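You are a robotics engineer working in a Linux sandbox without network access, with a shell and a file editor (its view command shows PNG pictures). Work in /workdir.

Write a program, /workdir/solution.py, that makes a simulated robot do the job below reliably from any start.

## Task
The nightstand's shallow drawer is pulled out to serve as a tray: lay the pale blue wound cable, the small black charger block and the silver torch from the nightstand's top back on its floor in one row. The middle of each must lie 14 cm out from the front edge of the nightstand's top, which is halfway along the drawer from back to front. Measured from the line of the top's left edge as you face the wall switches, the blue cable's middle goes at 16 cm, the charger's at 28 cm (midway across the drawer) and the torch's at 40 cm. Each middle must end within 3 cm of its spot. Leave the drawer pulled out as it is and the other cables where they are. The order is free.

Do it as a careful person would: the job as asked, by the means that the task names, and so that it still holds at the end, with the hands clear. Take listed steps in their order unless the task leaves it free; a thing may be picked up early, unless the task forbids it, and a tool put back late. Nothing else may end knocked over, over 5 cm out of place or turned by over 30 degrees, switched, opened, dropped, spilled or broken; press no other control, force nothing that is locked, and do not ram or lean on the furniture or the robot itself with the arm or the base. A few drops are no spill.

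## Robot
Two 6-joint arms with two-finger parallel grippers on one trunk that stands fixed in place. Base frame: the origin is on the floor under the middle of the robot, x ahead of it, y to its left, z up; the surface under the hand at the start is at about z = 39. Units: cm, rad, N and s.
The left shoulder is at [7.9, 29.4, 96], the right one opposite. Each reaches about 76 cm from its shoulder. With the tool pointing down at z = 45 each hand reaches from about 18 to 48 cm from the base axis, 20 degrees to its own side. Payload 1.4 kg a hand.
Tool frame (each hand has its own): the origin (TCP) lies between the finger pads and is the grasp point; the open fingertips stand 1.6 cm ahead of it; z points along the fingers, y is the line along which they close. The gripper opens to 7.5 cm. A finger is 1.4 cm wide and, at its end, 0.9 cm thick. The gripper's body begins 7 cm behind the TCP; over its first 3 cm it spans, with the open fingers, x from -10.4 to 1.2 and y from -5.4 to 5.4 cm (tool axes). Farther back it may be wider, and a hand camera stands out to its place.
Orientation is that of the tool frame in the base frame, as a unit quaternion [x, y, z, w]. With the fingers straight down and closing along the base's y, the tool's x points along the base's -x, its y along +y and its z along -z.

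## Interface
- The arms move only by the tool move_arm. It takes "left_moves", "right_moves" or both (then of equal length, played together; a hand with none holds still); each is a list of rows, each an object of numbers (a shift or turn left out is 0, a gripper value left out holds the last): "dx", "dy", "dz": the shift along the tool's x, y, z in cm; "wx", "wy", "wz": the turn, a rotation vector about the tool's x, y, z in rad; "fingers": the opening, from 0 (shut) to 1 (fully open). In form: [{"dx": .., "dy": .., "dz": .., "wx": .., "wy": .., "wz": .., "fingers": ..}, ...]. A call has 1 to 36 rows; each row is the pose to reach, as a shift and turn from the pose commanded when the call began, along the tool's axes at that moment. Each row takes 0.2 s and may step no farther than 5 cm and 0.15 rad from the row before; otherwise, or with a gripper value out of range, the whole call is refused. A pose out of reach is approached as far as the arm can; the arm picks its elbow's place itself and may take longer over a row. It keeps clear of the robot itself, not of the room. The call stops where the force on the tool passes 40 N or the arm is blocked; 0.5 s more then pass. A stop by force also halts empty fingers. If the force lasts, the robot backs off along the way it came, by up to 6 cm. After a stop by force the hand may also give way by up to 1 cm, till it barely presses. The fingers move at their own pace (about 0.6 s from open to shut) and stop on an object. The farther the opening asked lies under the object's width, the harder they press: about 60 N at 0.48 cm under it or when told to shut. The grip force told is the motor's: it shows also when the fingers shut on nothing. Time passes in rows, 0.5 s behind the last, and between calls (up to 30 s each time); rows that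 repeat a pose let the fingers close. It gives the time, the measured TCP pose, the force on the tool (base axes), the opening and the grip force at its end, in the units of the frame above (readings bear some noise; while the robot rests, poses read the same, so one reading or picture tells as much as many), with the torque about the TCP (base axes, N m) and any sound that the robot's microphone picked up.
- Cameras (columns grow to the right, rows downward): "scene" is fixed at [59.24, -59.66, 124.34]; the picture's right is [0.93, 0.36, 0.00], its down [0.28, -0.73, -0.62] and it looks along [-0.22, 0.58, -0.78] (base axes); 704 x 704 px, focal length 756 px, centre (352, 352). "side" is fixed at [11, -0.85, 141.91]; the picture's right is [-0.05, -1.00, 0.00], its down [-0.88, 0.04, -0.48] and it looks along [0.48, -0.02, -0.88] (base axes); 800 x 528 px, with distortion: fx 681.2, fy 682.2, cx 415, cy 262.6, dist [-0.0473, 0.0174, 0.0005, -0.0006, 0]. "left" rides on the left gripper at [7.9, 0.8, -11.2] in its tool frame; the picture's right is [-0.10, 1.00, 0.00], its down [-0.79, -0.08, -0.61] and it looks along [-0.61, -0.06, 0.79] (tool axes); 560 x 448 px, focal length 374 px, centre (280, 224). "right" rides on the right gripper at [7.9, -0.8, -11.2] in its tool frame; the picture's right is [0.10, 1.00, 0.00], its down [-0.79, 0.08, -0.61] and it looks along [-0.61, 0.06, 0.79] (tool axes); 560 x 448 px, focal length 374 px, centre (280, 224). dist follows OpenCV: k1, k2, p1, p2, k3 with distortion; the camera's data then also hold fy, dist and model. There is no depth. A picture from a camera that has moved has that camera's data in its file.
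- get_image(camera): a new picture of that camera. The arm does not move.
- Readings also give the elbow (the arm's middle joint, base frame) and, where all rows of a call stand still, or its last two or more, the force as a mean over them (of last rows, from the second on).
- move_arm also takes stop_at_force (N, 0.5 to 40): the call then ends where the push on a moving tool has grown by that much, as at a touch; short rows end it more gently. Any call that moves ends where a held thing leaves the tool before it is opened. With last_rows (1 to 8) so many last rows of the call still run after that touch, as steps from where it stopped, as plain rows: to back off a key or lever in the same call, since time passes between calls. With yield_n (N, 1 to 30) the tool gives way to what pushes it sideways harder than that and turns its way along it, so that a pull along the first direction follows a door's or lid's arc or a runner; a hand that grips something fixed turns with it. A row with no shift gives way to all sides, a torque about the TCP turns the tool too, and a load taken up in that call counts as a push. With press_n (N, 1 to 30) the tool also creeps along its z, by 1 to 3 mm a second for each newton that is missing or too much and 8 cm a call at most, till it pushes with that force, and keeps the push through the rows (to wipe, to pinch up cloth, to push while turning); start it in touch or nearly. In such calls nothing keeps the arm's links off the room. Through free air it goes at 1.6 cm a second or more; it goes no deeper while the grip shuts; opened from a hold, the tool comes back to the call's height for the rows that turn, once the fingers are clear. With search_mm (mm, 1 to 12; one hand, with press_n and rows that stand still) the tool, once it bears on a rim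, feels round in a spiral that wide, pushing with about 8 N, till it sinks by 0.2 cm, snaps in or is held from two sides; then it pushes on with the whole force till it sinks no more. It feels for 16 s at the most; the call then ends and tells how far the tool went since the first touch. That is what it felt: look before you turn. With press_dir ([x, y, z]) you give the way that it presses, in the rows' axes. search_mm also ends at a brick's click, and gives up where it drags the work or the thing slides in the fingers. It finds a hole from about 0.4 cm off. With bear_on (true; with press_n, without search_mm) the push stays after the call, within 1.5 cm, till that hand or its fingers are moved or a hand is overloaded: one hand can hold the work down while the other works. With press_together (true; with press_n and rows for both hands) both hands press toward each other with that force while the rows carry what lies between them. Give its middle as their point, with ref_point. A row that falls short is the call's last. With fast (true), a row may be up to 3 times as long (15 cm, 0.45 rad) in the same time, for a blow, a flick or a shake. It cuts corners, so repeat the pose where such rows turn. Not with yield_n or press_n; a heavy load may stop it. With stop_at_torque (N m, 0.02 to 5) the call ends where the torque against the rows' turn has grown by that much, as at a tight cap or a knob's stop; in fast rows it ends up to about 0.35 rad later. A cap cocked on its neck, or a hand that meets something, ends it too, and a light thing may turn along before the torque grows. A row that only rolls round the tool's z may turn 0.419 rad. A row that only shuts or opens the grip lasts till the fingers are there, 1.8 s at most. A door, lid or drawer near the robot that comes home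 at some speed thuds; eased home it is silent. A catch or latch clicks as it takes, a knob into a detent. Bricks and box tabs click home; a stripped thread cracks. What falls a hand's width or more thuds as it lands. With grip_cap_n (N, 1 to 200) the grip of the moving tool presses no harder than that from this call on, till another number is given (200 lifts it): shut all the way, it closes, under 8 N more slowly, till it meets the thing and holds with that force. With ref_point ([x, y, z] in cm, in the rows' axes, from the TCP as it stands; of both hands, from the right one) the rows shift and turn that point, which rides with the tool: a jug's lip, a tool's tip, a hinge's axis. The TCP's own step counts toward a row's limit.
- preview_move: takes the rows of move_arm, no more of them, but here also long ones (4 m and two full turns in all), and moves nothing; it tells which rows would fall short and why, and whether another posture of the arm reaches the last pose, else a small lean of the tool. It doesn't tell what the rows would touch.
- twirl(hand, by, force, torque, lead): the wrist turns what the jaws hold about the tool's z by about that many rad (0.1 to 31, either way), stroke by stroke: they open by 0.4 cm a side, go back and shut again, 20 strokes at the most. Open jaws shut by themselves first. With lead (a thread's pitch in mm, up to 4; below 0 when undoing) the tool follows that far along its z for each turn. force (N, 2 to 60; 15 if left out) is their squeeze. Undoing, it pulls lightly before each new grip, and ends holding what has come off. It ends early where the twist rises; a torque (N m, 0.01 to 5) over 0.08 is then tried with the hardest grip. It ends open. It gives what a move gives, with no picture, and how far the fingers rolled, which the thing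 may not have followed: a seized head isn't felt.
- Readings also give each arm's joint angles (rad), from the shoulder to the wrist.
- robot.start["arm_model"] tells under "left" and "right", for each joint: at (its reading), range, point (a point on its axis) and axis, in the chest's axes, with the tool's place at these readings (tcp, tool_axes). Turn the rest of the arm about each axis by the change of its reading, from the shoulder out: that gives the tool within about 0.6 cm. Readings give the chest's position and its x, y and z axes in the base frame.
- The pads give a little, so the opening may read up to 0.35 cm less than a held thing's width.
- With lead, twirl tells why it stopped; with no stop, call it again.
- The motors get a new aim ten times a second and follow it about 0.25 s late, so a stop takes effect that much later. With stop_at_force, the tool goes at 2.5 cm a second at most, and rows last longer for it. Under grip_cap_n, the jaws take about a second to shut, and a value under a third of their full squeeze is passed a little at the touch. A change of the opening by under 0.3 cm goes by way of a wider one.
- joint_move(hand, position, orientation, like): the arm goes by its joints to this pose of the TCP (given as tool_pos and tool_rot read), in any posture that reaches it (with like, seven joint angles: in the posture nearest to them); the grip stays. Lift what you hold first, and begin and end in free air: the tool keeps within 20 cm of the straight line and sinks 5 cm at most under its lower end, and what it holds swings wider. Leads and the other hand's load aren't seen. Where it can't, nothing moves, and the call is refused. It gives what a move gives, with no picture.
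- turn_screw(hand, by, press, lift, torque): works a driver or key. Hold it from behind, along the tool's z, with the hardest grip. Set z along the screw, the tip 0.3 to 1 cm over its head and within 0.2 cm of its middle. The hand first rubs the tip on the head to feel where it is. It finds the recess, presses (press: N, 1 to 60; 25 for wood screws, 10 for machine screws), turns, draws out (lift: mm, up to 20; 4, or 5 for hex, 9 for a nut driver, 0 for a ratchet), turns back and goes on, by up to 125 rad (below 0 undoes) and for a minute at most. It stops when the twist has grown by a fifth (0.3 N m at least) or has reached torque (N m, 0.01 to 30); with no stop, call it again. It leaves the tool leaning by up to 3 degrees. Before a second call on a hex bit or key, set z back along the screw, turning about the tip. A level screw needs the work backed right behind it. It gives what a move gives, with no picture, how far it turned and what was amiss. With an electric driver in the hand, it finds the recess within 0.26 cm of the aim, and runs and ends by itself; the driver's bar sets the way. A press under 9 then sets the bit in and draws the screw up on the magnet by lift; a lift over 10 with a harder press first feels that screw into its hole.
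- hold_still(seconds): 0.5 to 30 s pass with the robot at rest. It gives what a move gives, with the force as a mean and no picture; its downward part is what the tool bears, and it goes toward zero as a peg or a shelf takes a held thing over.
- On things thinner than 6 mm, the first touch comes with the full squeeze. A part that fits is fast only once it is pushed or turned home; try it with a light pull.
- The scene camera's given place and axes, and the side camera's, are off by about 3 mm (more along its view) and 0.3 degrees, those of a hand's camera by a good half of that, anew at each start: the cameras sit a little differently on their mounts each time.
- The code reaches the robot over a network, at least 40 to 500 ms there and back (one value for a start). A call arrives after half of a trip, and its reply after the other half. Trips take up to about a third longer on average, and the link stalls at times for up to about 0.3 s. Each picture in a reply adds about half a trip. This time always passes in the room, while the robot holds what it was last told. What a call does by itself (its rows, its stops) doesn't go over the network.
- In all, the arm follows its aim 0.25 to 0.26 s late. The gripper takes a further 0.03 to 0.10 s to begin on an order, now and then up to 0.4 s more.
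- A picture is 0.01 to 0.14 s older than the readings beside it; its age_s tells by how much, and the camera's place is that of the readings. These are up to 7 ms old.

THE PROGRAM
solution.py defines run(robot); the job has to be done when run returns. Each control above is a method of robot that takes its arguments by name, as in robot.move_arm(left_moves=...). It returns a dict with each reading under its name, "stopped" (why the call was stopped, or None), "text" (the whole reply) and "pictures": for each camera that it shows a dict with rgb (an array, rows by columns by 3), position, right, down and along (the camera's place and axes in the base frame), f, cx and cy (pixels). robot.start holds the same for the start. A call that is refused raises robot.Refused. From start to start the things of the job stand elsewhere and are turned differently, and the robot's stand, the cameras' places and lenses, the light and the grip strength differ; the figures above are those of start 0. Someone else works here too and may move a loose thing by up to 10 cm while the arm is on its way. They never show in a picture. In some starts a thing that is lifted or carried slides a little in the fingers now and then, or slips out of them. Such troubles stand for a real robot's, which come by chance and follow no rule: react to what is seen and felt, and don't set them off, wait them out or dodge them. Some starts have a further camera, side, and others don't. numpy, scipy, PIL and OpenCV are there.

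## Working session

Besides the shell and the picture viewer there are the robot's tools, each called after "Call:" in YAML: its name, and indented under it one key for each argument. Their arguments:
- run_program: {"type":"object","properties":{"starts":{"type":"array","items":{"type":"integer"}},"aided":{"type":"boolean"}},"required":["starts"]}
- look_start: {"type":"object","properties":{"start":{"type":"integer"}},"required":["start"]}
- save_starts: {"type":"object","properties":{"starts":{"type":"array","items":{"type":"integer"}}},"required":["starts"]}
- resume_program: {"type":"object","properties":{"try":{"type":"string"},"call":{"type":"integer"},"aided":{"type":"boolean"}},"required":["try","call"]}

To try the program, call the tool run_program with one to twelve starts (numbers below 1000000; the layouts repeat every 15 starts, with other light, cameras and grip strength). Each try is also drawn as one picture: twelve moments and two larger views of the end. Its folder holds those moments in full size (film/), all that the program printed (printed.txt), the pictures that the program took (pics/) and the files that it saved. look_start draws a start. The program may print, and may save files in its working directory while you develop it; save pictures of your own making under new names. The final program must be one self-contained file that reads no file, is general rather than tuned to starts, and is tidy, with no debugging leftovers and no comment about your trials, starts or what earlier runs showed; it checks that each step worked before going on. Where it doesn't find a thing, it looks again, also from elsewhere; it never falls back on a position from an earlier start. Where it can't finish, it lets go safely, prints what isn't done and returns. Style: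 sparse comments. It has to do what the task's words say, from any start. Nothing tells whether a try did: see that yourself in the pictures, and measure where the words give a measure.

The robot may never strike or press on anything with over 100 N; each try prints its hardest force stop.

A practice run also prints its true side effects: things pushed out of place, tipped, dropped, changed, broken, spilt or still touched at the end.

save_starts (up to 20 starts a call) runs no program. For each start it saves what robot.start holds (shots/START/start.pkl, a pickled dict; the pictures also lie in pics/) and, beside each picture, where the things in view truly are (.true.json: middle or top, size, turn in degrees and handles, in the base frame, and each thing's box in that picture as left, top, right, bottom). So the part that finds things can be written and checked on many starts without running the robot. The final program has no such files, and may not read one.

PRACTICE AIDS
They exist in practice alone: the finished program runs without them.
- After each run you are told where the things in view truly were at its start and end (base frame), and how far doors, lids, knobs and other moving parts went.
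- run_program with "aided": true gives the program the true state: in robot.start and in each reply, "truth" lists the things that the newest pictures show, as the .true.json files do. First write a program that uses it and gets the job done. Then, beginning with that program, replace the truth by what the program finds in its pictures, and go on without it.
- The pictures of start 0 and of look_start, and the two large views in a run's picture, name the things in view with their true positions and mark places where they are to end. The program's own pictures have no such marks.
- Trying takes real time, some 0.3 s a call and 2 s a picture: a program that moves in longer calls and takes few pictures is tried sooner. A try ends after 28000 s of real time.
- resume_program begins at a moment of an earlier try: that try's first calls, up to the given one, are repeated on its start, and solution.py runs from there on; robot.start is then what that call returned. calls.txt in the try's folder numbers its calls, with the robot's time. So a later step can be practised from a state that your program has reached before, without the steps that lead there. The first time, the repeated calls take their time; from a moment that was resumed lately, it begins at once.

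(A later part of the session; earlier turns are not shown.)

```bash
cd /workdir; cat dev/p1_head.py dev/p3_arm.py
```

```text
"""Lays the blue cable, the charger and the torch in a row in the nightstand's open drawer."""
import itertools
from dataclasses import dataclass

import cv2
import numpy as np
from scipy import ndimage, optimize
from scipy.spatial.transform import Rotation

# Lengths are in cm, angles in degrees.
# Nightstand frame: origin under the middle of the top's front edge, x to the wall, y to the left.
TOP_Z, FLOOR_Z = 52.0, 39.0
TOP = (0.0, 43.0, -28.0, 28.0)
FLOOR = (-28.2, 0.0, -23.55, 23.55)
WHOLE_FLOOR = (-28.2, 6.0, -23.55, 23.55)  # with the part under the top
PANEL = (-30.0, -28.2, -25.3, 25.3)
LEFT_SIDE = (-28.2, 6.0, 23.55, 25.0)
RIGHT_SIDE = (-28.2, 6.0, -25.0, -23.55)
PANEL_Z, SIDE_Z = 49.6, 48.2
SOLIDS = [(TOP, TOP_Z), (WHOLE_FLOOR, FLOOR_Z), (PANEL, PANEL_Z), (LEFT_SIDE, SIDE_Z), (RIGHT_SIDE, SIDE_Z),
          ((43.0, 99.0, -99.0, 99.0), 199.0),   # wall
          ((-99.0, 43.0, 31.0, 99.0), 59.0),    # left bed
          ((-99.0, 43.0, -99.0, -38.0), 58.0),  # right bed
          ((-2.0, 43.0, 34.0, 99.0), 90.0), ((0.0, 43.0, -99.0, -42.0), 105.0)]  # pillows
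CLUTTER_HEIGHT = 2.8

ROW_OUT = 14.0
FROM_LEFT = {"torch": 40.0, "cable": 16.0, "charger": 28.0}
GOOD_ENOUGH, SURELY_WITHIN = 1.7, 2.5  # of the 3 cm allowed, the rest is left for errors of sight
ROUNDS = 20
THINNEST_GRIP, THICKEST_GRIP = 1.9, 6.5

HANDS = ("left", "right")
ARM_AXIS = {"left": np.array([6.0, 30.0]), "right": np.array([6.0, -30.0])}
SHOULDER_OUT, SHOULDER_Z = 2.0, 96.0
SHOULDER_STOP = 1.99  # rad; the sagging arm meets its stop before the reading does
UPPER_ARM, FOREARM, WRIST_LINK = 26.4, 25.23, 7.4
TRUNK_FRONT = 22.0  # the forearm stays ahead of this
WRIST_IN_TOOL = np.array([-4.4, 0.0, -16.63])
FULL_GAP = 7.5
PAD_BEHIND = 0.2  # the pads bear this far behind the point that the hand's camera aims them at
FINGERS_DOWN = Rotation.from_quat([0, 1, 0, 0])
MAX_TILT = 52
CARRY_Z, TRAVEL_Z, STATION_Z = 60.0, 63.0, 86.0
AHEAD, ASIDE = -20, 100  # bearings from the arm's axis, outward: over the drawer, and out of the cameras' sight
OVERVIEWS = ((40, -25, 24), (14, 0, 18), (14, 0, -10))  # y, heading and tilt of the left hand
HOVER, CLOSE, LOW_CARRY = 6.0, 2.6, 5.0  # heights over the grasp
TOUCH_LAG = 1.1  # the joints' friction alone holds the hand less far above its aim


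def wrap(angle):
    return (angle + 180.0) % 360.0 - 180.0


def turned(xy, angle):
    c, s = np.cos(np.radians(angle)), np.sin(np.radians(angle))
    xy = np.asarray(xy, float)
    return np.stack([c * xy[..., 0] - s * xy[..., 1], s * xy[..., 0] + c * xy[..., 1]], -1)


@dataclass
class Frame:
    """A level frame: where the nightstand stands, or where a thing's middle lies on the surface z."""
    xy: np.ndarray
    yaw: float
    z: float = 0.0

    def to_base(self, points):
        points = np.array(points, float)
        points[..., :2] = turned(points[..., :2], self.yaw) + self.xy
        points[..., 2:] += self.z
        return points

    def from_base(self, points):
        points = np.array(points, float)
        points[..., :2] = turned(points[..., :2] - self.xy, -self.yaw)
        points[..., 2:] -= self.z
        return points


def block(x0, x1, y0, y1, z0, z1):
    return np.array(list(itertools.product((x0, x1), (y0, y1), (z0, z1))), float)


def drum(*sections):
    """A round body along x, from (x, radius) sections that each rest on the surface."""
    a = np.radians(np.arange(0, 360, 30))
    return np.vstack([np.c_[np.full(len(a), x), r * np.cos(a), r + r * np.sin(a)] for x, r in sections])


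def lump(x, y, rx, ry, z0, z1):
    a = np.radians(np.arange(0, 360, 36))
    rings = ((0.7, z0), (1.0, (z0 + z1) / 2), (0.7, z1))
    return np.vstack([np.c_[x + k * rx * np.cos(a), y + k * ry * np.sin(a), np.full(len(a), z)] for k, z in rings])


def chamfered(x0, x1, y0, y1, z0, z1, cut):
    return np.vstack([block(x0 + a, x1 - a, y0 + b, y1 - b, z0 + c, z1 - c) for a, b, c in cut * (1 - np.eye(3))])


# Convex parts of each thing, about its middle, with x along its length.
SHAPES = {
    "torch": [drum((-8.35, 1.6), (2.3, 1.75)), drum((2.3, 1.75), (4.3, 2.15), (8.35, 2.2))],
    "cable": [lump(-1.9, 0.9, 1.7, 1.75, 0.0, 2.1), lump(2.1, 1.0, 1.75, 1.65, 0.0, 2.1),
              lump(0.0, 0.9, 1.2, 1.2, 0.0, 2.2), block(-3.6, -2.4, -2.15, 0.15, 1.2, 1.9),
              np.vstack([block(0.1, 0.6, -1.35, -0.25, 0.1, 0.8), block(2.9, 3.4, -2.35, -1.15, 0.1, 0.7)])],
    "charger": [chamfered(-2.9, 1.3, -1.8, 1.8, 0.0, 2.3, 0.25)],
}
# Ways to hold each thing: the point gripped, the hand's turn from the thing's x, the width there, a cost.
GRIPS = {
    "torch": [((x, 0.0), turn, 3.4 + abs(turn) / 25, cost + (turn / 7) ** 2) for turn in (-15, 0, 15)
              for x, cost in ((-1.5, 1), (-2.5, 0), (-3.5, 1.2), (-4.5, 3), (-6, 4), (-7, 6), (-7.6, 12),
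                              (-8.2, 20), (-8.8, 30), (0, 4), (1, 6))]
    + [((x, 0.0), 0, 4.4, 2 * x) for x in (5.5, 7)],
    # One finger passes between the cable's plugs, as the low one gives it too little to hold on to.
    "cable": [((-1.05 - turn / 38, 0.4), turn, 4.2 + abs(turn) / 24, ((turn - 12) / 13) ** 2)
              for turn in range(-33, 49, 9)] + [((1.8, 0.2), 0, 5.0, 18.0)],
    "charger": [((-0.8, 0.0), turn, 3.6 + abs(turn) / 22, (turn / 10) ** 2) for turn in range(-30, 31, 10)]
    + [((-2.2, 0.0), 0, 3.6, 9.0), ((0.0, 0.0), 90, 5.8, 10.0)],
}
LEANS = {"torch": range(-21, 22, 7), "cable": range(-8, 9, 4), "charger": range(-8, 9, 4)}
SQUARING = {"torch": 1.0, "cable": 0.4, "charger": 1.0}  # the share of the hand's turn that the closing fingers pass on
GRIP_FORCE = {"torch": 200, "cable": 20, "charger": 200}  # N
LONGEST_LEVER = 5.0  # gripped farther from its middle, a thing is drawn along instead of lifted
CROWDING_COST = {TOP_Z: 8, FLOOR_Z: 22}  # in the drawer, what crowds the hand is mostly wood that does not yield
MOST_CROWDING, MOST_SQUEEZE = 1.3, 1.7
DRAG_COST, DRAG_LENGTH = 30.0, 6.0
DRAG_PRESS = 1.2  # how far the soft arm aims below the thing's back


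# A tool pose is (x, y, z, heading, tilt, lean): fingers down, then leaned about the heading,
# tilted toward it, and closing across it.
def rotation(pose):
    angles = np.asarray(pose, float)[..., 3:] * (1, -1, 1)
    return Rotation.from_euler("ZYX", angles, degrees=True) * FINGERS_DOWN


def raised(pose, height):
    return pose + np.array([0, 0, height, 0, 0, 0])


def reach_margin(hand, poses):
    """How far inside the arm's limits the poses lie, in cm or a like measure of angle."""
    axes = rotation(poses).as_matrix()
    wrist = poses[:, :3] + axes @ WRIST_IN_TOOL
    out = wrist[:, :2] - ARM_AXIS[hand]
    radius = np.linalg.norm(out, axis=1)
    out = np.c_[out / radius[:, None], np.zeros(len(poses))]
    across = np.cross([0, 0, 1], out)
    pitch = np.arctan2(axes[:, 2, 2], (axes[:, :, 2] * out).sum(1))
    link = out * np.cos(pitch)[:, None] + np.outer(np.sin(pitch), [0, 0, 1])
    roll = np.arccos(np.clip((np.cross(across, link) * axes[:, :, 0]).sum(1), -1, 1))
    r = radius - SHOULDER_OUT - WRIST_LINK * np.cos(pitch)
    z = wrist[:, 2] - SHOULDER_Z - WRIST_LINK * np.sin(pitch)
    span, slope = np.hypot(r, z), np.arctan2(z, r)
    upper = slope + np.arccos(np.clip((UPPER_ARM**2 + span**2 - FOREARM**2) / (2 * UPPER_ARM * span), -1, 1))
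    fore = slope - np.arccos(np.clip((FOREARM**2 + span**2 - UPPER_ARM**2) / (2 * FOREARM * span), -1, 1))
    bend = fore - pitch
    inward = np.degrees(np.arctan2(out[:, 1], out[:, 0])) * -np.sign(ARM_AXIS[hand][1])
    lowest = np.interp(inward, (49, 55, 63), (-0.46, -0.28, -0.16))  # the upper arm has to clear the trunk
    off_trunk = wrist[:, 0] - WRIST_LINK * link[:, 0] - TRUNK_FRONT
    return np.min([51.3 - span, 15 * (upper - lowest), off_trunk, 10 * (2.05 - roll),
                   10 * (1.77 - bend), 10 * (bend + 1.29)], axis=0)


def reachable(hand, pose):
    """The pose, tilted to keep the arm off its limits, and drawn in if nothing else brings it within reach."""
    inward = ARM_AXIS[hand] - pose[:2]
    inward /= np.linalg.norm(inward)
    draws, tilts = np.array(list(itertools.product(np.arange(0, 5, 0.25), range(-8, 9, 2)))).T
    poses = pose + np.outer(draws, [*inward, 0, 0, 0, 0]) + np.outer(tilts, [0, 0, 0, 0, 1, 0])
    margin = np.where(poses[:, 4] <= MAX_TILT, reach_margin(hand, poses), -1.0)
    return poses[np.argmin(16 * draws + np.abs(tilts) + 12 * np.maximum(1.2 - margin, 0) + 1000 * (margin <= 0))]


def twist(hand, poses):
    out = poses[..., :2] - ARM_AXIS[hand]
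    return wrap(poses[..., 3] - np.degrees(np.arctan2(out[..., 1], out[..., 0])))


def between(hand, start, goal, shares):
    """Poses at these shares of the way, which swings round the arm's axis."""
    ends = []
    for pose in (start, goal):
        x, y = pose[:2] - ARM_AXIS[hand]
        ends.append(np.r_[np.hypot(x, y), np.degrees(np.arctan2(y, x)), pose[2], twist(hand, pose), pose[4:]])
    poses = ends[0] + np.outer(shares, ends[1] - ends[0])
    poses[:, 3] += poses[:, 1]
    poses[:, :2] = ARM_AXIS[hand] + turned(poses[:, :1] * (1, 0), poses[:, 1])
    return poses


def tip_depth(poses, gap):
    """How far the lowest corner of the fingertips lies under the TCP."""
    up = np.abs(rotation(poses).as_matrix()[..., 2, :])
    return 0.7 * up[..., 0] + (gap / 2 + 0.9) * up[..., 1] + 1.6 * up[..., 2]


def strain(hand, poses, margin):
    return 3 * np.maximum(1.6 - margin, 0) + (twist(hand, poses) / 90) ** 2


def hand_balls(gap):
    """Balls (x, y, z, radius) in the tool frame that cover the fingers, the body and the camera."""
    finger = [(0.3, 0.45, 0.8, 0.5), (-0.6, 0.45, 0.6, 0.5), (0.2, 0.5, -1.0, 0.6), (-2.3, 0.5, -1.0, 0.6),
              (0.2, 0.7, -3.5, 0.8), (-4.6, 0.7, -3.2, 0.8), (-7.2, 0.8, -4.8, 0.8), (-9.7, 0.8, -5.6, 0.8)]
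    balls = [(x, side * (gap / 2 + y), z, r) for x, y, z, r in finger for side in (1, -1)]
    balls += [(x, y, z, 1.0) for x in (0.3, -4.6, -9.5) for y in (-4.5, 0, 4.5) for z in (-7.8, -10)]
    balls += [(8.3, -0.8, -12, 1.7), (8.3, 0.8, -12, 1.7), (4.5, 0, -12.2, 1.2), (-4.4, 0, -16.6, 4.0)]
    return np.array(balls)


CELL = 0.25
MAP_X, MAP_Y = np.arange(-32, 45, CELL), np.arange(-30, 30, CELL)
MAP = np.stack(np.meshgrid(MAP_X, MAP_Y, indexing="ij"), -1)
ON_TOP = MAP[..., 0] > 0


def within(xy, rectangle, margin=0.0):
    x0, x1, y0, y1 = rectangle
    x, y = xy[..., 0], xy[..., 1]
    return (x > x0 + margin) & (x < x1 - margin) & (y > y0 + margin) & (y < y1 - margin)


def cells(xy):
    return (np.clip(np.rint((xy[..., 0] - MAP_X[0]) / CELL).astype(int), 0, len(MAP_X) - 1),
            np.clip(np.rint((xy[..., 1] - MAP_Y[0]) / CELL).astype(int), 0, len(MAP_Y) - 1))


def spot(stand, name):
    return stand.to_base([-ROW_OUT, TOP[3] - FROM_LEFT[name]])


class Room:
    """Distances to the furniture and to the loose things that lie on it."""

    def __init__(self, stand, clutter):
        self.stand = stand
        self.to_clutter = ndimage.distance_transform_edt(~clutter) * CELL

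    def crowding(self, poses, gap, underside=0.0):
        """How much of the clearance that the hand's pose errors call for is missing; endless if the wood is too near.

        The top counts as solid down to the underside given, so by default the way straight up is free as well.
        """
        balls = hand_balls(gap)
        centres = np.einsum("nij,kj->nki", rotation(poses).as_matrix(), balls[:, :3]) + poses[:, None, :3]
        centres[..., 2] += balls[:, 2] > 0  # the fingertips are meant to come down to the surface
        p = self.stand.from_base(centres)
        x, y, z = p[..., 0], p[..., 1], p[..., 2]
        above = z - np.where(x > 0, TOP_Z, FLOOR_Z) - CLUTTER_HEIGHT
        to_things = np.where((x > 0) & (z < underside), np.inf, np.hypot(self.to_clutter[cells(p)], above.clip(0)))
        to_solids = np.inf
        for (x0, x1, y0, y1), height in SOLIDS:
            bottom = underside if height == TOP_Z else 0.0
            gaps = np.maximum([x0 - x, y0 - y, bottom - z], [x - x1, y - y1, z - height])
            to_solids = np.minimum(to_solids, np.linalg.norm(gaps.clip(0), axis=0))
        wanted = 0.6 + 0.11 * np.hypot(balls[:, 0], balls[:, 2])
        missing = wanted + balls[:, 3] - np.minimum(to_things, to_solids)
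        return np.where(to_solids - balls[:, 3] < wanted / 2, np.inf, missing.clip(0)).max(1)

    def squeeze(self, name, middles, yaws, level):
        """How far the thing, laid in these ways, comes within a finger's width of others and of its ground's rim."""
        hull = cv2.convexHull(np.vstack(SHAPES[name])[:, :2].astype(np.float32))[:, 0]
        outline = np.vstack([hull + share * (np.roll(hull, 1, axis=0) - hull) for share in (0, 0.25, 0.5, 0.75)])
        p = self.stand.from_base(middles[:, None] + turned(outline[None], yaws[:, None]))
        (x0, x1, y0, y1), x, y = TOP if level == TOP_Z else FLOOR, p[..., 0], p[..., 1]
        free = np.min([self.to_clutter[cells(p)], x - x0, x1 - x, y - y0, y1 - y], axis=0)
        return np.maximum(2.0 - free.min(1), 0)


@dataclass
class Grasp:
    hand: str
    pose: np.ndarray
    gap: float
    held: Frame  # how the thing lies once the fingers have squared it
    cost: float

    @property
    def lifts(self):
        return np.linalg.norm(self.pose[:2] - self.held.xy) < LONGEST_LEVER


def likeness(poses, failed):
    """A cost for poses like those that failed."""
    return sum(6 * np.exp(-((wrap(poses - pose) / (2, 2, 2, 20, 8, 10)) ** 2).sum(1)) for pose in failed)


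def grasps(room, name, place, failed):
    """Reachable ways to take the thing, best first."""
    found = []
    waist = np.vstack(SHAPES[name])[:, 2].mean()
    slants = np.array(list(itertools.product(range(-16, MAX_TILT + 1, 4), LEANS[name])), float)
    for (point, turn, width, cost), flip, hand in itertools.product(GRIPS[name], (0, 180), HANDS):
        heading, squared = wrap(place.yaw + turn + flip), place.yaw + SQUARING[name] * turn * (turn < 90)
        held = Frame(place.to_base(point) - turned(point, squared), squared, place.z)
        for gap in sorted({min(width + spare, FULL_GAP) for spare in (1.6, 2.4, 3.2)}):
            poses = np.c_[np.tile([*place.to_base(point), 0, heading], (len(slants), 1)), slants]
            heights = 0.25 + tip_depth(poses, gap)
            poses[:, 2] = place.z + heights
            ahead = (heights - waist) * np.tan(np.radians(poses[:, 4])) - PAD_BEHIND
            poses[:, :2] -= np.outer(ahead, turned((1, 0), heading))
            margin = np.minimum(reach_margin(hand, poses), reach_margin(hand, raised(poses, HOVER)))
            poses, margin = poses[margin > 0], margin[margin > 0]
            if not len(poses):
                continue
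            crowding = room.crowding(poses, gap)
            lean = poses[:, 5] / max(LEANS[name])
            costs = (cost + (poses[:, 4] / 20) ** 2 + 10 * lean**2 + strain(hand, poses, margin)
                     + CROWDING_COST[place.z] * crowding + 1.5 * (width + 3.2 - gap) ** 2 + likeness(poses, failed))
            found += [Grasp(hand, poses[i], gap, held, costs[i])
                      for i in np.argsort(costs)[:2] if crowding[i] < MOST_CROWDING]
    return sorted(found, key=lambda grasp: grasp.cost)


def best_release(room, name, grasp, level, middles, turns, costs):
    """Of these ways to lay the held thing on that level, the one that costs least with its risks."""
    held = grasp.held
    poses = np.tile(raised(grasp.pose, level - held.z), (len(middles), 1))
    poses[:, :2] = middles + turned(grasp.pose[:2] - held.xy, turns)
    poses[:, 3] = wrap(poses[:, 3] + turns)
    margin = np.minimum(*(reach_margin(grasp.hand, raised(poses, h)) for h in (0, CARRY_Z - level - 1)))
    keep = margin > 0.3
    if not keep.any():
        return np.inf, None
    poses, middles, turns, margin = poses[keep], middles[keep], turns[keep], margin[keep]
    squeeze = room.squeeze(name, middles, held.yaw + turns, level)
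    crowding = room.crowding(poses, grasp.gap)
    costs = costs[keep] + 12 * crowding + 4 * squeeze + strain(grasp.hand, poses, margin) + np.abs(turns) / 90
    costs[(crowding > MOST_CROWDING) | (squeeze > MOST_SQUEEZE)] = np.inf
    for i in np.argsort(costs)[:min(np.isfinite(costs).sum(), 60)]:
        way = between(grasp.hand, grasp.pose, poses[i], np.linspace(0.1, 0.9, 9))
        way[:, 2] = CARRY_Z
        if reach_margin(grasp.hand, way).min() > 0:
            return costs[i], poses[i]
    return np.inf, None


def into_drawer(room, name, grasp):
    """Lays the thing on its spot or else, to be taken up anew, as near as the hand has room."""
    steps = (0, 0.7, -0.7, 2, -2, 4, -4, 6, -6)
    options = np.array(list(itertools.product(steps, (*steps, 8, -8), range(-180, 180, 10))), float)
    off, turns = np.linalg.norm(options[:, :2], axis=1), options[:, 2]
    askew = np.sin(np.radians(grasp.held.yaw + turns - room.stand.yaw)) ** 2 * (name == "torch")
    detour = (5 if grasp.held.z == TOP_Z else 12) + 0.3 * off + 0.8 * np.maximum(options[:, 0], 0) + askew
    costs = np.where(off < 1.2, 2 * off + 14 * askew, detour)
    return best_release(room, name, grasp, FLOOR_Z, spot(room.stand, name) + options[:, :2], turns, costs)


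def way_out(stand, name, place):
    """The bearing along which to slide the thing: on the top to the front edge, in the drawer to its spot."""
    x, y = spot(stand, name) - place.xy
    return stand.yaw + 180 if place.z == TOP_Z else np.degrees(np.arctan2(y, x))


def drawn_along(room, name, grasp):
    """Draws the held thing over its ground to where it is easier to take."""
    options = np.array(list(itertools.product((4, 6, 8), range(-30, 31, 10))), float)
    middles = grasp.held.xy + turned(options[:, :1] * (1, 0), way_out(room.stand, name, grasp.held) + options[:, 1])
    costs = 20 - options[:, 0] + (options[:, 1] / 20) ** 2
    return best_release(room, name, grasp, grasp.held.z, middles, np.zeros(len(options)), costs)


def carry_height(room, name, grasp, release):
    """Low within the drawer, if the thing and the hand have room all the way; else clear of all on the top."""
    way = raised(between(grasp.hand, grasp.pose, release, np.linspace(0.1, 0.9, 9)), LOW_CARRY)
    turns = way[:, 3] - grasp.pose[3]
    middles = way[:, :2] + turned(grasp.held.xy - grasp.pose[:2], turns)
    low = (grasp.held.z == FLOOR_Z and reach_margin(grasp.hand, way).min() > 0
           and room.crowding(way, grasp.gap).max() < MOST_CROWDING
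           and room.squeeze(name, middles, grasp.held.yaw + turns, FLOOR_Z).max() < MOST_SQUEEZE)
    return way[0, 2] if low else CARRY_Z


@dataclass
class Move:
    name: str
    grasp: Grasp
    release: np.ndarray
    cost: float
    height: float = CARRY_Z

    @property
    def final_yaw(self):
        return self.grasp.held.yaw + self.release[3] - self.grasp.pose[3]


def drags(room, name, place, failed):
    """Ways to slide the thing out of a tight place with the shut fingertips on its back."""
    slants = np.array(list(itertools.product(range(-180, 180, 15), range(-16, 49, 8), range(-48, 49, 8))), float)
    for part, swerve, hand in itertools.product(SHAPES[name][:3], (-35, 0, 35), HANDS):
        way = turned((1.0, 0.0), way_out(room.stand, name, place) + swerve)
        tip = place.to_base([*part[:, :2].mean(0), part[:, 2].max()]) - np.r_[0.7 * way, 0]
        poses = np.c_[np.tile(tip, (len(slants), 1)), slants]
        poses[:, :3] -= rotation(poses).apply([0, 0, 1.3]) - (0, 0, 0.4)
        slide = np.r_[DRAG_LENGTH * way, 0, 0, 0, 0]
        margin = np.min([reach_margin(hand, raised(poses + share * slide, height))
                         for share, height in ((0, -DRAG_PRESS), (1, -DRAG_PRESS), (1, HOVER))], axis=0)
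        poses, margin = poses[margin > 0], margin[margin > 0]
        if not len(poses):
            continue
        crowding = np.max([room.crowding(raised(poses + slide, -DRAG_PRESS), 0), room.crowding(poses, 0, SIDE_Z),
                           room.crowding(raised(poses, CLOSE), 0, SIDE_Z)], axis=0)
        squeeze = room.squeeze(name, (place.xy + slide[:2])[None], np.array([place.yaw]), place.z)
        costs = (DRAG_COST + ((poses[:, 4:] / 25) ** 2).sum(1) + (swerve / 35) ** 2 + np.linalg.norm(tip[:2] - place.xy)
                 + strain(hand, poses, margin) + CROWDING_COST[FLOOR_Z] * crowding + 2 * squeeze
                 + likeness(poses, failed))
        i = np.argmin(np.where(crowding < MOST_CROWDING, costs, np.inf))
        if crowding[i] < MOST_CROWDING:
            yield Move(name, Grasp(hand, poses[i], 0.0, place, costs[i]), poses[i] + slide, costs[i])


def plan(room, name, place, failed):
    """The best move of the thing toward its spot, or None."""
    best, least = None, np.inf
    for grasp in grasps(room, name, place, failed)[:30]:
        if grasp.cost < least:
            cost, release = (into_drawer if grasp.lifts else drawn_along)(room, name, grasp)
            if grasp.cost + cost < least:
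                least = grasp.cost + cost
                best = Move(name, grasp, release, least, carry_height(room, name, grasp, release))
    if least > DRAG_COST and place.z == FLOOR_Z:
        best = min(filter(None, [best, *drags(room, name, place, failed)]), key=lambda move: move.cost, default=None)
    return best


class Arm:
    """One arm. Its aim is the pose last commanded, its pose the one read."""

    def __init__(self, robot, hand):
        self.robot, self.hand = robot, hand
        self.note(robot.start)
        self.aim = self.pose.copy()
        self.parked = False

    def note(self, reply):
        turn = Rotation.from_quat(reply[f"{self.hand}_tool_rot"]) * FINGERS_DOWN.inv()
        self.pose = np.r_[reply[f"{self.hand}_tool_pos"], turn.as_euler("ZYX", degrees=True) * (1, -1, 1)]
        self.gap, self.grip = reply[f"{self.hand}_finger_gap"], reply[f"{self.hand}_finger_force"]
        self.joints = reply[f"{self.hand}_joint angles"]

    def command(self, control, goal, **arguments):
        """Gives the robot a call that takes this arm to the goal; false if it did not get there."""
        try:
            reply = control(**arguments)
        except self.robot.Refused as refusal:
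            print(f"A move of the {self.hand} arm was refused: {refusal}")
            return False
        self.note(reply)
        short = "out of reach" in reply["text"] and (np.abs(wrap(self.pose - goal)) > (1, 1, 1.5, 3, 3, 3)).any()
        if reply["stopped"] or short:
            print(f"The {self.hand} arm was stopped: {reply['stopped'] or 'out of reach'}")
            self.aim = self.pose.copy()
            self.note(self.robot.hold_still(seconds=1.0))  # the fingers may still be closing
            return False
        self.aim = goal.copy()
        return True

    def path(self, goal, step):
        """Poses from the aim to the goal, eased at both ends."""
        for count in itertools.count(2):
            t = np.linspace(0, 1, count + 1)
            poses = between(self.hand, self.aim, goal, t - 0.6 * np.sin(2 * np.pi * t) / (2 * np.pi))
            turns = (rotation(poses[:-1]).inv() * rotation(poses[1:])).magnitude()
            if np.linalg.norm(np.diff(poses[:, :3], axis=0), axis=1).max() <= step and turns.max() <= 0.11:
                return poses[1:]

    def follow(self, poses, gaps, **options):
        """Sends the poses as rows; false if the robot stopped on the way."""
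        self.parked = False
        for first in range(0, len(poses), 22):
            part = poses[first:first + 22]
            back = rotation(self.aim).inv()
            steps = np.c_[back.apply(part[:, :3] - self.aim[:3]), (back * rotation(part)).as_rotvec()]
            rows = [dict(zip(("dx", "dy", "dz", "wx", "wy", "wz"), step.tolist())) for step in steps]
            for row, gap in zip(rows, gaps[first:]):
                row["fingers"] = float(np.clip(gap / FULL_GAP, 0, 1))
            if not self.command(self.robot.move_arm, part[-1], **{f"{self.hand}_moves": rows}, **options):
                return False
        return True

    def move(self, goal, step=4.5, gap=None):
        poses = self.path(goal, step)
        return self.follow(poses, [] if gap is None else [gap] * len(poses))

    def touch_down(self, goal):
        """Comes down on the goal in small steps till the hand stops sinking, and eases off.

        Gives the height of the touch over the goal, or None if the arm was stopped.
        """
        height, sinking = self.pose[2] - goal[2], False
        while height > -1.3 and self.joints[1] < SHOULDER_STOP:
            step = 0.7 if height > 2.2 else 0.33
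            target = raised(self.aim, -step)
            if height > 2.0:
                target[:2] += np.clip(0.7 * (goal[:2] - self.pose[:2]), -0.7, 0.7)
            if not self.move(target, 0.5):
                return None
            sunk = height - (self.pose[2] - goal[2])
            height -= max(sunk, 0)
            if sunk < 0.4 * step and (sinking and height < 1.3 or self.pose[2] - self.aim[2] > TOUCH_LAG):
                break
            sinking = sinking or sunk > 0.6 * step
        self.rise(goal[2] + height + 0.1)
        return height

    def set_gap(self, gap, lift, **options):
        shares = np.minimum(np.arange(1, 9) / 6, 1)
        poses = np.array([raised(self.aim, lift * share) for share in shares])
        return self.follow(poses, self.gap + (gap - self.gap) * shares, **options)

    def shut(self, force):
        """Keeps the fingertips near the ground as they close; true if they have taken a proper hold."""
        lift = tip_depth(self.aim, THINNEST_GRIP) - tip_depth(self.aim, self.gap) - 0.3
        self.set_gap(0, lift, grip_cap_n=force)
        return self.holding and THINNEST_GRIP < self.gap < THICKEST_GRIP

    def let_go(self, gap):
        """Takes the fingertips off the ground as they open."""
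        self.set_gap(gap, 0.8)

    @property
    def holding(self):
        return self.gap > 0.5 and self.grip > 4  # a stop may halt empty fingers half open

    def rise(self, z, step=3.0):
        return self.aim[2] >= z or self.move(raised(self.aim, z - self.aim[2]), step)

    def lift(self, z):
        """Lifts the load till it reads that height, a little at first; false if it gives way in the fingers."""
        gap = self.gap
        for height in (min(self.aim[2] + 3.5, z + 1), z + 1):
            if not self.rise(height, 1.5) or abs(self.gap - gap) > 0.3:
                return False
        return self.pose[2] > z - 0.3 or self.rise(self.aim[2] + z - self.pose[2], 1.5)

    def set_down(self, goal):
        """Takes the load over the goal at its present height and lowers it till it rests."""
        height = self.aim[2] - goal[2]
        return (self.move(raised(goal, height), 1.0 if height < CLOSE else 2.5)
                and self.move(raised(goal, min(height, CLOSE + 1)), 2.0) and self.touch_down(goal) is not None)

    def station(self, bearing):
        bearing *= 1 if self.hand == "left" else -1
        return np.r_[ARM_AXIS[self.hand] + turned([32.0, 0.0], bearing), STATION_Z, bearing, 0.0, 0.0]

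    def swing(self, bearing):
        """Goes by the joints, which also makes the aim known again after a stop."""
        goal = self.station(bearing)
        arrived = self.command(self.robot.joint_move, goal, hand=self.hand, position=goal[:3].tolist(),
                               orientation=rotation(goal).as_quat().tolist(), like=list(self.joints))
        self.parked = arrived and bearing == ASIDE
        return arrived

    def park(self):
        """Swings the open hand out of the fixed cameras' sight."""
        if not self.parked:
            self.rise(self.aim[2] + 3 if self.aim[2] < TRAVEL_Z else 0, 1.5)
            self.rise(TRAVEL_Z)
            self.move(self.station(AHEAD), gap=FULL_GAP)
            self.swing(ASIDE)

    def go_over(self, pose, gap):
        if not (self.swing(AHEAD) if self.parked else self.rise(TRAVEL_Z)):
            return False
        high = raised(pose, max(TRAVEL_Z - pose[2], 1.0))
        return self.move(high, gap=gap) and self.move(pose, 3.0)
```

```bash
cd /workdir; cat dev/p4_job.py
```

```text
class Job:
    def __init__(self, robot):
        self.robot = robot
        self.arms = {hand: Arm(robot, hand) for hand in HANDS}
        self.cameras = [camera for camera in ("scene", "side") if camera in robot.start["pictures"]]
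        self.stand = None
        self.others = None
        self.views = []
        self.places = dict.fromkeys(FROM_LEFT)
        self.yaws = dict.fromkeys(FROM_LEFT)
        self.doubted = {}
        self.laid = dict.fromkeys(FROM_LEFT, False)  # set down by the hand, rather than dropped or slid
        self.failed = {name: [] for name in FROM_LEFT}
        self.moves = dict.fromkeys(FROM_LEFT, 0)

    def view(self, camera):
        return View(self.robot.get_image(camera=camera)["pictures"][camera], self.arms.get(camera))

    def overviews(self, arm):
        """The drawer, the top and its side edge, seen from above by the hand's camera."""
        arm.swing(AHEAD)
        side = 1 if arm.hand == "left" else -1
        poses = [np.array([35.0, side * y, 87.0, side * heading, tilt, 0]) for y, heading, tilt in OVERVIEWS]
        views = [self.view(arm.hand) for pose in poses if arm.move(pose)]
        arm.park()
        return views

    def survey(self, thorough):
        """Finds the nightstand and the things with the fixed cameras and, if thorough, with the hands' too."""
        for arm in self.arms.values():
            arm.park()
        fixed = [self.view(camera) for camera in self.cameras]
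        moving = [view for arm in self.arms.values() for view in self.overviews(arm)] if thorough else []
        self.stand = self.stand or find_stand(fixed, moving)
        if not self.stand:
            return
        self.views = [view.align(self.stand) for view in fixed]
        marks = landmarks(self.views, self.stand)
        self.views += [view.align(self.stand, marks) for view in moving]
        if self.others is None:
            self.others = clutter(self.views, self.stand) & ~ON_TOP
        for name, least in LEAST_MATCH.items():
            least -= 0.1 * thorough
            self.places[name] = find_thing(self.views, self.stand, name, least, self.others, self.yaws[name])

    def miss(self, name):
        """How far the thing lies from its spot, if it is seen on the drawer's floor."""
        place = self.places[name]
        return np.linalg.norm(place.xy - spot(self.stand, name)) if place and place.z == FLOOR_Z else np.inf

    def todo(self):
        return [name for name, moves in self.moves.items()
                if not self.laid[name] or self.miss(name) > min(GOOD_ENOUGH + 0.2 * moves, SURELY_WITHIN)]

    def approach(self, name, place, grasp, confirmed):
        """Brings the open hand round the thing by its camera; gives the pose that it came down on, or None."""
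        # A large offset, a poor match or an early touch may mean that the thing was moved, till a survey confirms it.
        leeway, least_match, highest_touch = (5.0, LEAST_MATCH[name] - 0.05, 1.8) if confirmed else (2.8, 0.57, 1.2)
        arm, seen = self.arms[grasp.hand], place
        point = place.from_base(grasp.pose[:2])
        trust = (0.5, 1.0) if name == "torch" else (1.0, 1.0)  # seen end on, the torch's length tells little
        clear, heights = arm.go_over(raised(grasp.pose, HOVER), FULL_GAP), [CLOSE + 1, CLOSE]
        while clear and heights:
            seen = sight(self.view(arm.hand), name, Frame(seen.xy, seen.yaw, place.z), least_match)
            offset = seen and trust * (place.from_base(seen.to_base(point)) - point)
            if seen is None or np.linalg.norm(offset) > leeway or abs(wrap(seen.yaw - place.yaw)) > 25:
                print(f"The {name} does not lie as the survey showed.")
                return None
            pose = reachable(arm.hand, grasp.pose + np.r_[turned(offset, place.yaw), 0, 0, 0, 0])
            clear = (arm.move(raised(pose, arm.aim[2] - pose[2]), 1.0, grasp.gap)
                     and arm.move(raised(pose, heights.pop(0)), 1.0))
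        touch = arm.touch_down(pose) if clear else None
        if touch is None or touch > highest_touch:
            print(f"The hand met something above the {name}.")
            self.failed[name].append(grasp.pose)
            return None
        return pose

    def transfer(self, move):
        """Carries out the move; false if the thing was not taken up."""
        name, grasp, release = move.name, move.grasp, move.release
        arm, place = self.arms[grasp.hand], self.places[name]
        confirmed = name in self.doubted and np.linalg.norm(self.doubted[name] - place.xy) < 1.0
        self.doubted[name] = place.xy
        pose = self.approach(name, place, grasp, confirmed)
        if pose is None:
            self.failed[name] += [grasp.pose] * int(confirmed)
            return False
        # The arm's own error, as seen at the grasp, turns with it round its axis.
        swing = twist(arm.hand, pose) - pose[3] - twist(arm.hand, release) + release[3]
        shift = turned(pose[:2] - grasp.pose[:2], swing)
        release = reachable(arm.hand, release + np.r_[shift, 0, 0, pose[4] - grasp.pose[4], 0])
        z = move.height if grasp.lifts else arm.pose[2]
        del self.doubted[name]
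        self.laid[name], self.yaws[name] = False, None
        taken = arm.shut(GRIP_FORCE[name]) and arm.lift(z)
        if not taken:
            print(f"The fingers got no firm hold of the {name}.")
            self.failed[name].append(grasp.pose)
            if arm.holding and arm.pose[2] > pose[2] + 1.5:
                arm.set_down(pose)
        elif arm.set_down(release) and arm.holding:
            self.moves[name] += 1
            self.laid[name], self.yaws[name] = grasp.lifts, move.final_yaw
        elif arm.holding:
            print(f"The way is blocked: the {name} goes back.")
            if not (arm.lift(z) and arm.set_down(pose)) and arm.holding:
                arm.touch_down(raised(arm.aim, FLOOR_Z - arm.aim[2]))
        arm.let_go(grasp.gap)
        return taken

    def drag(self, move):
        """Slides the thing with the shut fingertips on its back; false if they did not come to bear on it."""
        name, arm, place = move.name, self.arms[move.grasp.hand], self.places[move.name]
        self.failed[name].append(move.grasp.pose)
        self.laid[name], self.yaws[name] = False, None
        if not arm.go_over(raised(move.release, HOVER), 0):
            return False
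        seen = sight(self.view(arm.hand), name, place, 0.4) or place
        shift = np.r_[(seen.xy - place.xy).clip(-1.5, 1.5), 0, 0, 0, 0]
        start, end = (reachable(arm.hand, pose + shift) for pose in (move.grasp.pose, move.release))
        there = arm.move(raised(end, CLOSE), 2.0) and arm.move(raised(start, CLOSE), 1.0)
        touch = arm.touch_down(start) if there else None
        bearing = touch is not None and abs(touch) < 1.2 and arm.move(raised(arm.aim, -DRAG_PRESS), 0.5)
        # The hand leaves on the level in any case, as it may be under the top.
        return arm.move(raised(end, arm.aim[2] - end[2]), 0.7) and bearing

    def next_move(self, names):
        """The torch goes first, as it needs room in the drawer; then whichever is easier to take."""
        moves = [plan(Room(self.stand, clutter(self.views, self.stand, name, place)), name, place, self.failed[name])
                 for name, place in self.places.items() if place and name in names]
        first = "torch" if len(self.failed["torch"]) < 3 else None
        return min(filter(None, moves), key=lambda move: (move.name != first, move.cost), default=None)

    def work(self):
        failures = 0
        for _ in range(ROUNDS):
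            thorough = failures > 1 or len(self.cameras) < 2
            self.survey(thorough)
            todo = self.todo()
            if not todo:
                return
            move = self.next_move(["torch"] if "torch" in todo and not thorough else todo)
            if move:
                carry_out = self.transfer if move.grasp.gap else self.drag
                failures = 0 if carry_out(move) else failures + 1
            else:
                failures += 2
            if failures > 7:
                break
        self.survey(True)


def run(robot):
    job = Job(robot)
    job.work()
    for name in FROM_LEFT:
        if not job.places[name]:
            print(f"Not done: the {name} was not found.")
        elif job.miss(name) == np.inf:
            print(f"Not done: the {name} still lies on the top.")
        elif not job.laid[name]:
            print(f"Not done: the {name} fell or slid to {job.miss(name):.1f} cm from its spot and was not laid anew.")
        else:
            verdict = "Done" if job.miss(name) <= SURELY_WITHIN else "Not done"
            print(f"{verdict}: the {name} lies {job.miss(name):.1f} cm from its spot.")
```

```bash
cd /workdir; ls runs | tail -15; ls runs/070* | head -30; cat dev/tr.sh; cat dev/dev_tail.py
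```

```text
070_start150006
070_start150007
070_start150008
070_start150009
070_start150010
070_start150011
071_start150010
072_start135006
072_start135010
072_start160000
072_start160004
072_start160011
073_start150010
074_start150010
075_start150010
runs/070_start150000:
calls.txt
film
film.png
pics
printed.txt
solution.py

runs/070_start150001:
calls.txt
film
film.png
pics
printed.txt
solution.py

runs/070_start150002:
calls.txt
film
film.png
pics
printed.txt
solution.py

runs/070_start150003:
calls.txt
film
film.png
pics
printed.txt
#!/bin/bash
sed 's/array//g; s/np.float64//g; s/ minf//g; s/  */ /g; s/\[ /[/g; s/ vs truth/ T/; s/[(),'"'"']//g; s/the commanded pose.*//; s/^\( gap [0-9.]*\).*/\1/; s/^\( touch [-0-9.]* \[[^ ]* [^ ]*\).*/\1]/' /workdir/runs/$1/trace.txt | awk '/^ (gap|touch|carry|#)/{printf "%s;", $0; next} {printf "\n%s", $0}' | cut -c1-420; echo


import pickle, time
np.set_printoptions(precision=1, suppress=True, linewidth=200)
LOG, TR, ST = [], {}, dict(pics=0)
def truth_things(reply):
    out = {}
    for t in reply.get('truth', []):
        n = t['name']
        if n == 'wound cable': n = {7.4: 'cable', 9.6: 'white', 10.2: 'dark'}.get(max(t['size']), 'other')
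        if n == 'nightstand drawer': n = 'floor' if 'top' in t else 'drawer'
        out[n] = t
    return out
def tplace(name):
    t = TR.get(name)
    return t and Frame(np.array(t['centre'][:2]), t['yaw'] + (90 if name == 'charger' else 0), TOP_Z if t['centre'][2] > 48 else FLOOR_Z)
def note(*a):
    with open('trace.txt', 'a') as f: print(*a, file=f)
def _view(self, camera):
    r = self.robot.get_image(camera=camera); TR.update(truth_things(r))
    LOG.append(dict(cam=camera, pic=r['pictures'][camera], truth=dict(TR), poses={h: a.pose.copy() for h, a in self.arms.items()}, gaps={h: a.gap for h, a in self.arms.items()}))
    return View(r['pictures'][camera], self.arms.get(camera))
Job.view = _view
def wrapf(owner, name, after):
    f = getattr(owner, name) if not isinstance(owner, dict) else owner[name]
    def g(*a, **k):
        r = f(*a, **k); after(r, *a, **k); return r
    if isinstance(owner, dict): owner[name] = g
    else: setattr(owner, name, g)
def a_survey(r, self, thorough):
    out = []
    for n in FROM_LEFT:
        p, t = self.places.get(n), tplace(n)
        out.append(f"{n[:5]} " + ("None" if p is None else f"{p.xy}{p.yaw:.0f} m{self.miss(n):.1f}" + (f" e{np.linalg.norm(p.xy - t.xy):.1f}/{wrap(p.yaw - t.yaw):.0f}" if t else "")))
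    note(f"#{len(LOG)} survey{'T' if thorough else ''}", *out, 'D', [v for k, v in TR.get('drawer', {}).items() if k in ('slid', 'slid_to', 'travel', 'joint')] or TR.get('floor', {}).get('top'))
wrapf(Job, 'survey', a_survey)
wrapf(globals(), 'plan', lambda r, room, name, place, failed: note('  plan', name, r and (r.grasp.hand[0], r.grasp.pose, round(r.grasp.gap, 1), r.release[:4], round(r.cost))))
def a_sight(r, view, name, place, least):
    t = tplace(name); LOG[-1].update(name=name, expect=(place.xy, place.yaw, place.z), seen=r and (r.xy, r.yaw, r.z))
    hd = LOG[-1]['poses'][LOG[-1]['cam']][3]
    note(f'  #{len(LOG)} sight', r and (turned(r.xy - place.xy, -hd), round(wrap(r.yaw - place.yaw)), round(r.z - place.z, 1)), 'vs truth', r and t and (turned(r.xy - t.xy, -hd), round(wrap(r.yaw - t.yaw))))
wrapf(globals(), 'sight', a_sight)
wrapf(Arm, 'touch_down', lambda r, self, goal: note('  touch', r and round(r, 2), (self.pose - goal)))
wrapf(Arm, 'set_gap', lambda r, self, gap, lift=0, **k: note('  gap', self.gap, self.pose - self.aim))
def a_follow(r, self, poses, gaps, **k):
    if self.gap < 4.6 and not len(gaps) and len(poses) > 3: note('   carry', round(self.gap, 2), 'z', round(self.pose[2]))
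wrapf(Arm, 'follow', a_follow)
_print = print
def print(*a, file=None, **k):
    _print(*a, file=file, **k)
    if file is None: note('  >>', *a)
_run = run
def run(robot):
    robot.start['pictures'] = dict.fromkeys(['scene'] if NO_SIDE else ['scene', 'side'])
    try: _run(robot)
    finally: pickle.dump(LOG, open('log.pkl', 'wb'))
def a_drag(r, self, move): note('  DRAG done', r, self.arms[move.grasp.hand].pose - self.arms[move.grasp.hand].aim)
wrapf(Job, 'drag', a_drag)
```

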